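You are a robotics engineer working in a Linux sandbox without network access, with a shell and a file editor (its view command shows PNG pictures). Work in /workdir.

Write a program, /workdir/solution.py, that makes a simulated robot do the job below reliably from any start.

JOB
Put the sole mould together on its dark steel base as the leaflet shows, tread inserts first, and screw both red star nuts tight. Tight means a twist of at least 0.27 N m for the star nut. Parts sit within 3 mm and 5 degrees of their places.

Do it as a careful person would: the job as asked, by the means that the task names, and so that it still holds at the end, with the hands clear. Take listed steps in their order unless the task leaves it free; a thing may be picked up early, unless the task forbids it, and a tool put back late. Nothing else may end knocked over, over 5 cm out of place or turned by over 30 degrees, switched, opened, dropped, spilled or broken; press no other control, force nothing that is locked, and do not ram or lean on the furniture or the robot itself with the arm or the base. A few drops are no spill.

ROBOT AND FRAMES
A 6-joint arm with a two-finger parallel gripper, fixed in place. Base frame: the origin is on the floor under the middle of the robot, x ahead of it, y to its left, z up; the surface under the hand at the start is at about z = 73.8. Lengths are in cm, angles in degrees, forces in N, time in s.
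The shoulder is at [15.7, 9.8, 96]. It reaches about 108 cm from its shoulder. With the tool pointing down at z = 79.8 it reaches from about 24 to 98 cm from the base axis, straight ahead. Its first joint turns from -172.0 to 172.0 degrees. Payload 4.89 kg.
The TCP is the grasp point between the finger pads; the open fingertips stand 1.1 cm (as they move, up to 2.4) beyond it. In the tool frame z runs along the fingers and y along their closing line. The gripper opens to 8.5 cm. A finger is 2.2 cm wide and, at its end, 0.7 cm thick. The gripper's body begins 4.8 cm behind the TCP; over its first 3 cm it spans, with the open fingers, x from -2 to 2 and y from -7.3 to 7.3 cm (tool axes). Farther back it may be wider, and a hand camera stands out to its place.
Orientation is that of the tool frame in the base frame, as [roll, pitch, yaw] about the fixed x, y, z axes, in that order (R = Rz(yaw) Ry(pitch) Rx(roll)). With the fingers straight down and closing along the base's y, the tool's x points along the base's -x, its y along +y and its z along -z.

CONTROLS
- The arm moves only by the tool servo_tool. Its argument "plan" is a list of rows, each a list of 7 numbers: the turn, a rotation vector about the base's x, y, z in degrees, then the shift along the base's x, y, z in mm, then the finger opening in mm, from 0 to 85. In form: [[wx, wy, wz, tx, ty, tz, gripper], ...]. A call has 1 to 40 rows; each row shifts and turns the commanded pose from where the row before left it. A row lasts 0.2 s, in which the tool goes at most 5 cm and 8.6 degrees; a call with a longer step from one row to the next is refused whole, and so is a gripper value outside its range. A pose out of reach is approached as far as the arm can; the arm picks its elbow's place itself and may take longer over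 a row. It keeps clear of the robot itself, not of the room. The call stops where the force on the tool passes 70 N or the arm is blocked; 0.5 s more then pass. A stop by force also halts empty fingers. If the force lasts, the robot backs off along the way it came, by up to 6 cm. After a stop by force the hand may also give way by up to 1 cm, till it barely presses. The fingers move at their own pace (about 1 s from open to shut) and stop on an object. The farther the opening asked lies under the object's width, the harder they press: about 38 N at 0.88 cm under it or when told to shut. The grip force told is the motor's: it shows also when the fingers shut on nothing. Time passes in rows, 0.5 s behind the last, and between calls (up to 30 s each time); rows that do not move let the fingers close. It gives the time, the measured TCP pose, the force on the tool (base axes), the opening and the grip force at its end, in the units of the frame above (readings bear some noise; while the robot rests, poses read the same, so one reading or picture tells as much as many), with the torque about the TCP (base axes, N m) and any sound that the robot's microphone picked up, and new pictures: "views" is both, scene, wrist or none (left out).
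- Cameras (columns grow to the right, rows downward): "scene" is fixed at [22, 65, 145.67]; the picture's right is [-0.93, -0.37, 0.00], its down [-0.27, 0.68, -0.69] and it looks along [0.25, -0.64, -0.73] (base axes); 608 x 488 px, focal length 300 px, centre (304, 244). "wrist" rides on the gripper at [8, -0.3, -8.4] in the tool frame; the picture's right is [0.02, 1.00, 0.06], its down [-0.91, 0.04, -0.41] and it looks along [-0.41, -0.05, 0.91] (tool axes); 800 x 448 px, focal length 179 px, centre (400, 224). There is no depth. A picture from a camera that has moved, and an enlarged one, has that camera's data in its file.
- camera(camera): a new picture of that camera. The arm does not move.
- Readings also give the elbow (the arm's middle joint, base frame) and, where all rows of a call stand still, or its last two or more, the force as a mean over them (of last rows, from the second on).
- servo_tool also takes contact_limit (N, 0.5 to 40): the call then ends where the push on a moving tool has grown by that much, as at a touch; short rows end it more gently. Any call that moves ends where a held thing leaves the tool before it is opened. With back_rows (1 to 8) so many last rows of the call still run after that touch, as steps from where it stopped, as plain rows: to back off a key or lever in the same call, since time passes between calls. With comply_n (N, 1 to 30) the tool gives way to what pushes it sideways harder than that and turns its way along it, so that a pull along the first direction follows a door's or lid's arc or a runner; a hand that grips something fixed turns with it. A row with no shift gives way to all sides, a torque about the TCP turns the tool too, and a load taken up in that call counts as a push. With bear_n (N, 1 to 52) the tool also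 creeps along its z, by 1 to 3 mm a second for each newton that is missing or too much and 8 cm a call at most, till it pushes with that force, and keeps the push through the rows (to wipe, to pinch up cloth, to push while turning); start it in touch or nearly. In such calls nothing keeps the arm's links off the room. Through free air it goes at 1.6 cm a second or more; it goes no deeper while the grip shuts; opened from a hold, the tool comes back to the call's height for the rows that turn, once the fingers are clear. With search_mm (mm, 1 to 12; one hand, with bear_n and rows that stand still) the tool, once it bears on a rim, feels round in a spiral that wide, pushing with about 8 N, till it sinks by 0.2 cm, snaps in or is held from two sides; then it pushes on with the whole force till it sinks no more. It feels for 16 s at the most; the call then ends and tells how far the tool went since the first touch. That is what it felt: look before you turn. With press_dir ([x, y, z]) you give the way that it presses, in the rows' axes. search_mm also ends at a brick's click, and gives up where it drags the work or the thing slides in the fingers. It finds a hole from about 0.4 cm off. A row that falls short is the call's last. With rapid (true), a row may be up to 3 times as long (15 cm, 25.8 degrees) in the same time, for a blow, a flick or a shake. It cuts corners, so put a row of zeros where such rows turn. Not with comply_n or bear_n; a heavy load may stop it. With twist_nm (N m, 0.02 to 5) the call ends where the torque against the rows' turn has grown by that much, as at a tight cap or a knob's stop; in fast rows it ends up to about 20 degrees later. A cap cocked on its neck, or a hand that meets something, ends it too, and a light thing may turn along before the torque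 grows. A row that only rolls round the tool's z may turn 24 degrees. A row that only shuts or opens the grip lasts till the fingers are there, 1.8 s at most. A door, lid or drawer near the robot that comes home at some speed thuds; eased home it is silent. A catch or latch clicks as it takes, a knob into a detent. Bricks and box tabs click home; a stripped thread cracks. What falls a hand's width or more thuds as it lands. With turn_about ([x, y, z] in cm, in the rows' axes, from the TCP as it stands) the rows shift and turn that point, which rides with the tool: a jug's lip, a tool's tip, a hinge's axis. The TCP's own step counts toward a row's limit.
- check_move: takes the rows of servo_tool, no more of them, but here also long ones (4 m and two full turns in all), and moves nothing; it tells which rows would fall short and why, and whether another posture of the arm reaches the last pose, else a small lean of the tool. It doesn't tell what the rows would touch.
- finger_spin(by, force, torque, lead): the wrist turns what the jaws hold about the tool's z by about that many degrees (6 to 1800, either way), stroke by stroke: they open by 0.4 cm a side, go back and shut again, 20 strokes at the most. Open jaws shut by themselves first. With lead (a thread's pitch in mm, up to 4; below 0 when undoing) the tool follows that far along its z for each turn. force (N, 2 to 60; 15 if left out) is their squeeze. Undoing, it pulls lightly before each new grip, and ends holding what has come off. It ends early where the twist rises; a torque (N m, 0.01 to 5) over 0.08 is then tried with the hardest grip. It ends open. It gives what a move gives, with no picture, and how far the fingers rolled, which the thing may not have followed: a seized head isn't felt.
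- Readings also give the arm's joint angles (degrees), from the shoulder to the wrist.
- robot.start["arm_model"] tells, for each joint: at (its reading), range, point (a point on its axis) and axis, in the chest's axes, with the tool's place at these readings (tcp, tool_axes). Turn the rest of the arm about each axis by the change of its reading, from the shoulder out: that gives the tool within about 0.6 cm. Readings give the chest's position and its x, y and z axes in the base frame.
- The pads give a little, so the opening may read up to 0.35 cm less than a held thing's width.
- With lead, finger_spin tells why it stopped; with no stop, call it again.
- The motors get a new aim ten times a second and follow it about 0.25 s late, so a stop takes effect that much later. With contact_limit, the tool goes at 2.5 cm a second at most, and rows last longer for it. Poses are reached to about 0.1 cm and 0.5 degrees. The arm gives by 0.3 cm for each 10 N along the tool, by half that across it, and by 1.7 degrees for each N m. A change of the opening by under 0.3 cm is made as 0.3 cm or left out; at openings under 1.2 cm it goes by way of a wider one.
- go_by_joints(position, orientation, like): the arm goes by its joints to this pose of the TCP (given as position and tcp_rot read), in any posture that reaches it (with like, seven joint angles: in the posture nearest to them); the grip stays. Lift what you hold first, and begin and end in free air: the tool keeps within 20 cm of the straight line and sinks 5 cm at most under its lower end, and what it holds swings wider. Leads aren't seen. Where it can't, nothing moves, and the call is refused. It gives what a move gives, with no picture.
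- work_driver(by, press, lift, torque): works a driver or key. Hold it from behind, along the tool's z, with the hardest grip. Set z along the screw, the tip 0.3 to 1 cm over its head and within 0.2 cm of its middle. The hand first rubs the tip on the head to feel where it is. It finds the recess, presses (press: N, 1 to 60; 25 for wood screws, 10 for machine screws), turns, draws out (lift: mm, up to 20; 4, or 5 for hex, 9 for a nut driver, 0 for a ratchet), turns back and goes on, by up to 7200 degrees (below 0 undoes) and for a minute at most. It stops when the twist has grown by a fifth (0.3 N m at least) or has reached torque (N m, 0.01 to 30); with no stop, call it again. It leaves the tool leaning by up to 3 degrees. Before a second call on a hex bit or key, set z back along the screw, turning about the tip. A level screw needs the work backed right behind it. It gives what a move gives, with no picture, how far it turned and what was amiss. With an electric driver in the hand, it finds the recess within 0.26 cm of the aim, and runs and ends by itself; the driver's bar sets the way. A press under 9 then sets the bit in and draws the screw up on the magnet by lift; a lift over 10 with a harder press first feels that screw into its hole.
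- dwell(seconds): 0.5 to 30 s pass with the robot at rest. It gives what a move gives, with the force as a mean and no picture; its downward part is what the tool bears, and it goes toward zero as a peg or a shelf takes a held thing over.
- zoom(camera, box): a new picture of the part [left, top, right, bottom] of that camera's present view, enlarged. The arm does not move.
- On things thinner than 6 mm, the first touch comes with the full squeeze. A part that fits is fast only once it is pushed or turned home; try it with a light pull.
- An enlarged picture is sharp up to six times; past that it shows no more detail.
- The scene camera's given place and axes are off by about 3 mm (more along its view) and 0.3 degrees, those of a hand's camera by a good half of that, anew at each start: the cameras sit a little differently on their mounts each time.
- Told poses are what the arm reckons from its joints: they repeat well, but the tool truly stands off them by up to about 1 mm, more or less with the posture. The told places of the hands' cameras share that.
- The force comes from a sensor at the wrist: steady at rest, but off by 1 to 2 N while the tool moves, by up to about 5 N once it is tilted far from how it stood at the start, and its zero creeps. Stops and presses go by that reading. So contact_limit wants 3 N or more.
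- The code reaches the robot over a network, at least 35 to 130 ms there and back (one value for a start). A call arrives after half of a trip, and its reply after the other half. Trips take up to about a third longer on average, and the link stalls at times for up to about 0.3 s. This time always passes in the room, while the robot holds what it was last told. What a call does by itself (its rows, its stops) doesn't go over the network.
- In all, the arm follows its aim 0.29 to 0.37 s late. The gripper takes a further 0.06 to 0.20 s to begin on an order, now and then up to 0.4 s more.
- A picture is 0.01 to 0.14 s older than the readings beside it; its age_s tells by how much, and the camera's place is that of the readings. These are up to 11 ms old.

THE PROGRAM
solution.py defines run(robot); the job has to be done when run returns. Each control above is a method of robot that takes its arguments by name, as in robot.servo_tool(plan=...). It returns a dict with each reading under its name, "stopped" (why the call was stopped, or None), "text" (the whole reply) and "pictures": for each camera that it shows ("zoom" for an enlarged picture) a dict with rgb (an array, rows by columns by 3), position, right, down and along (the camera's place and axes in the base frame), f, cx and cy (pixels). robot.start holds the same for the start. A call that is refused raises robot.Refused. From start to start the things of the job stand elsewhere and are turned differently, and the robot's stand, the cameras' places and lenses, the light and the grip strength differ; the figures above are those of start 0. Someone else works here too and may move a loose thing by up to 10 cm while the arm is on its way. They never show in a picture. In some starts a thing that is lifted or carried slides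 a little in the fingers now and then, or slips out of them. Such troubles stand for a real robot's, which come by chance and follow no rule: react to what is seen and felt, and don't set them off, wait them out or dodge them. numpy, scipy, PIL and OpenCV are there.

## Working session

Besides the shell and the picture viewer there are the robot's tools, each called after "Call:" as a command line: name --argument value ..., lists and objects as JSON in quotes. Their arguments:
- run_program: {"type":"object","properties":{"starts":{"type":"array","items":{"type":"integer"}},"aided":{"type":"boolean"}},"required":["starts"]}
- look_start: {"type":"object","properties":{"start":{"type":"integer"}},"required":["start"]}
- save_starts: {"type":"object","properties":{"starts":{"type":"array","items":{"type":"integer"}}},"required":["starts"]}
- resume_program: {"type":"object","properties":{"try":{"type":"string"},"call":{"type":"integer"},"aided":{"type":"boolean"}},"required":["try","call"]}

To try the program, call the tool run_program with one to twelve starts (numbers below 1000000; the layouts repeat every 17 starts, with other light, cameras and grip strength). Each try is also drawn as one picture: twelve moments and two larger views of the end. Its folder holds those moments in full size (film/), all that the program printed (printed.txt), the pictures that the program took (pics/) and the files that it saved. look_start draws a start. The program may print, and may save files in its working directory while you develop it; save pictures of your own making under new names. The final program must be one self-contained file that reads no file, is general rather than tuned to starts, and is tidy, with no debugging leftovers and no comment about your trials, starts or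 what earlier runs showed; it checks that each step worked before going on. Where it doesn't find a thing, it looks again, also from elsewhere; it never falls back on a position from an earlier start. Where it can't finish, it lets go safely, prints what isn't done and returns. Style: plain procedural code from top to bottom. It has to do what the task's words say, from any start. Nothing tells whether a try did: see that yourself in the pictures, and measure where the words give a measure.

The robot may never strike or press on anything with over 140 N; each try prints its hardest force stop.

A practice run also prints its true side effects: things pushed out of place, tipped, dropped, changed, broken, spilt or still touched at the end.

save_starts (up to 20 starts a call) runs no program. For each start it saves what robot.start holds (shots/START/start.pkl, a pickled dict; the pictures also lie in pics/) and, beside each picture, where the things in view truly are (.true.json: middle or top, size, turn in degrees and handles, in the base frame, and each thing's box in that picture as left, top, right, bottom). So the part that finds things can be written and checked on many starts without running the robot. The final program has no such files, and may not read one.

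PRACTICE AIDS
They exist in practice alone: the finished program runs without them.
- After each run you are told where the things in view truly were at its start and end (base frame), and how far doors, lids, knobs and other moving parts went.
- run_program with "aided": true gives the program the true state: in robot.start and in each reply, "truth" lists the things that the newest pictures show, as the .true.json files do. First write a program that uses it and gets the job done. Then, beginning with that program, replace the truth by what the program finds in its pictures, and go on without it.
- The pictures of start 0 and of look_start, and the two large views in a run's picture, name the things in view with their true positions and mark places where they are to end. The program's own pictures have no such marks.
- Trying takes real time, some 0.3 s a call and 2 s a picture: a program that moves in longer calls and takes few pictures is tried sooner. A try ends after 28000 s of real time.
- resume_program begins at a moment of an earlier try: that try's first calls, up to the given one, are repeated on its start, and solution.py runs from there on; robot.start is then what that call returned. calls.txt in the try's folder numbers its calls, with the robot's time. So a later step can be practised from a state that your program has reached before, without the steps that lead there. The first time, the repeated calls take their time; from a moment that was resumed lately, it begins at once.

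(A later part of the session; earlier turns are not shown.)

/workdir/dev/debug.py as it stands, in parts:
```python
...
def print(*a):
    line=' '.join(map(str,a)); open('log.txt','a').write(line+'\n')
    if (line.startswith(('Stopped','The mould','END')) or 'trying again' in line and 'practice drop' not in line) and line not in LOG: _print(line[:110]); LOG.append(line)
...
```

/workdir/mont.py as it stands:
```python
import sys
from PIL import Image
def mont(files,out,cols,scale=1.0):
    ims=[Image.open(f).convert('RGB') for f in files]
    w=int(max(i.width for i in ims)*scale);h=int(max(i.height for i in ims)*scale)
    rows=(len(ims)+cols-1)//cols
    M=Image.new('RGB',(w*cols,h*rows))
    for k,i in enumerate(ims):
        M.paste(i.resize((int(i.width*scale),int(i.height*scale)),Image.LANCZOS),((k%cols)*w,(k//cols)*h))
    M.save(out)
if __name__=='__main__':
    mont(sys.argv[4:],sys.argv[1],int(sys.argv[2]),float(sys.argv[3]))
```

View /workdir/pics/early.png

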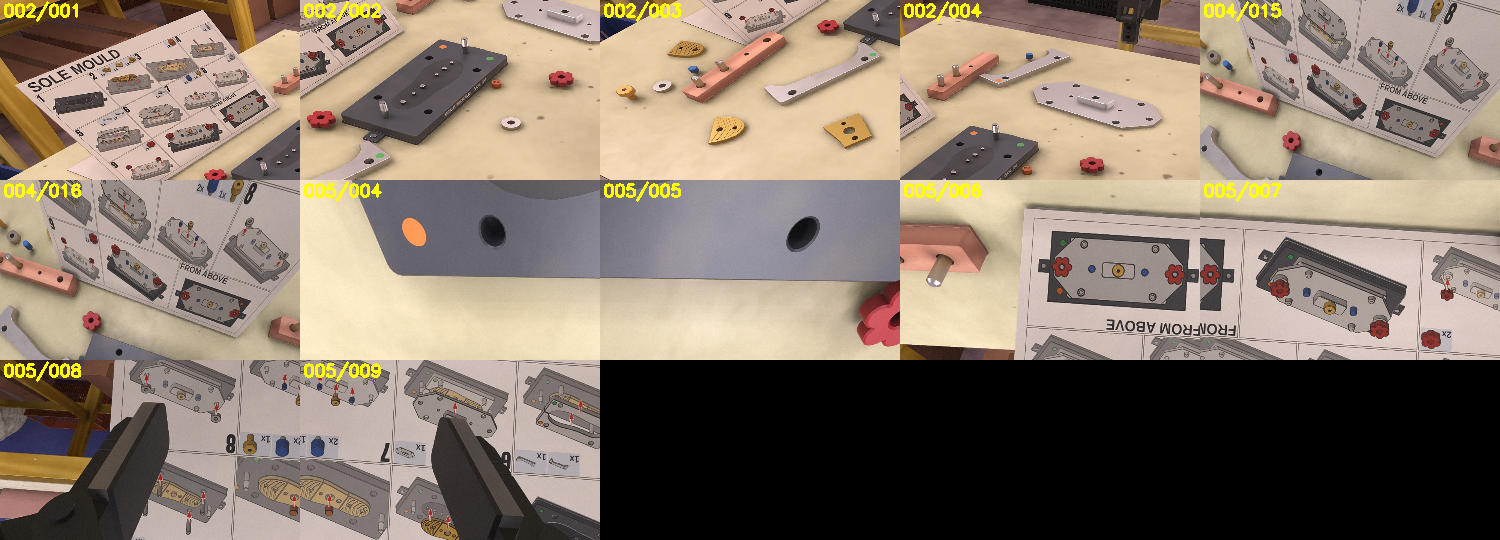

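```bash
cd /workdir && python mont.py pics/leaf.png 2 1.0 runs/005_start0/pics/008_zoom.png runs/005_start0/pics/009_zoom.png runs/005_start0/pics/006_zoom.png runs/002_start0/pics/001_zoom.png && python -c "
from PIL import Image; print(Image.open('pics/leaf.png').size)"
```

```text
(1600, 976)
```

View /workdir/pics/leaf.png

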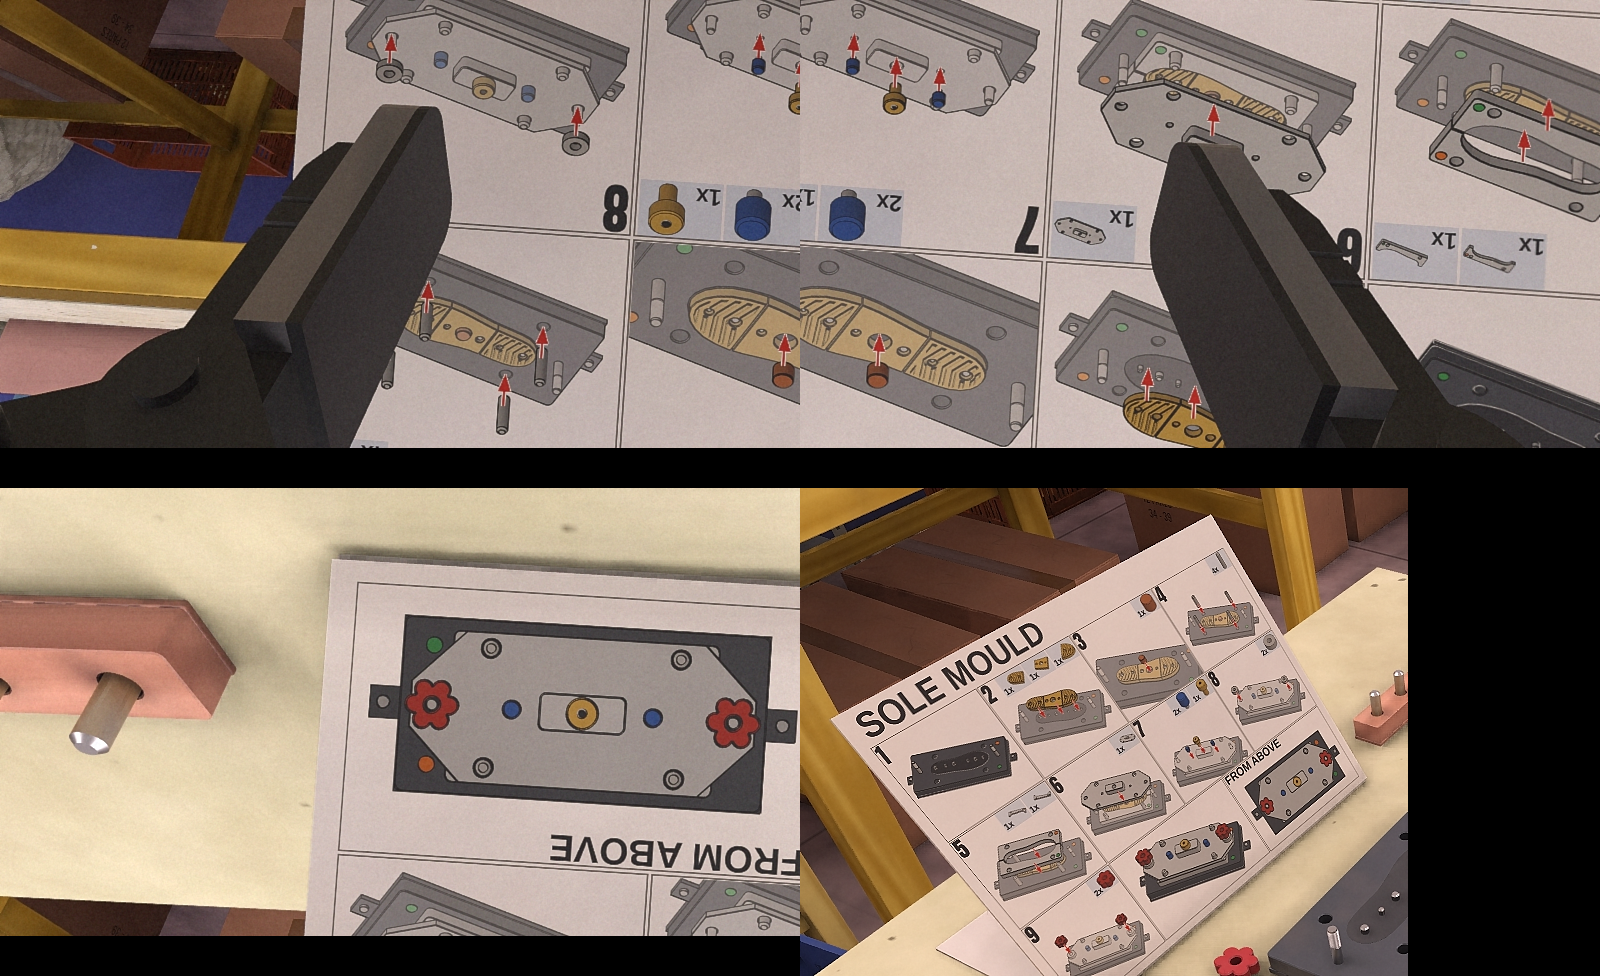

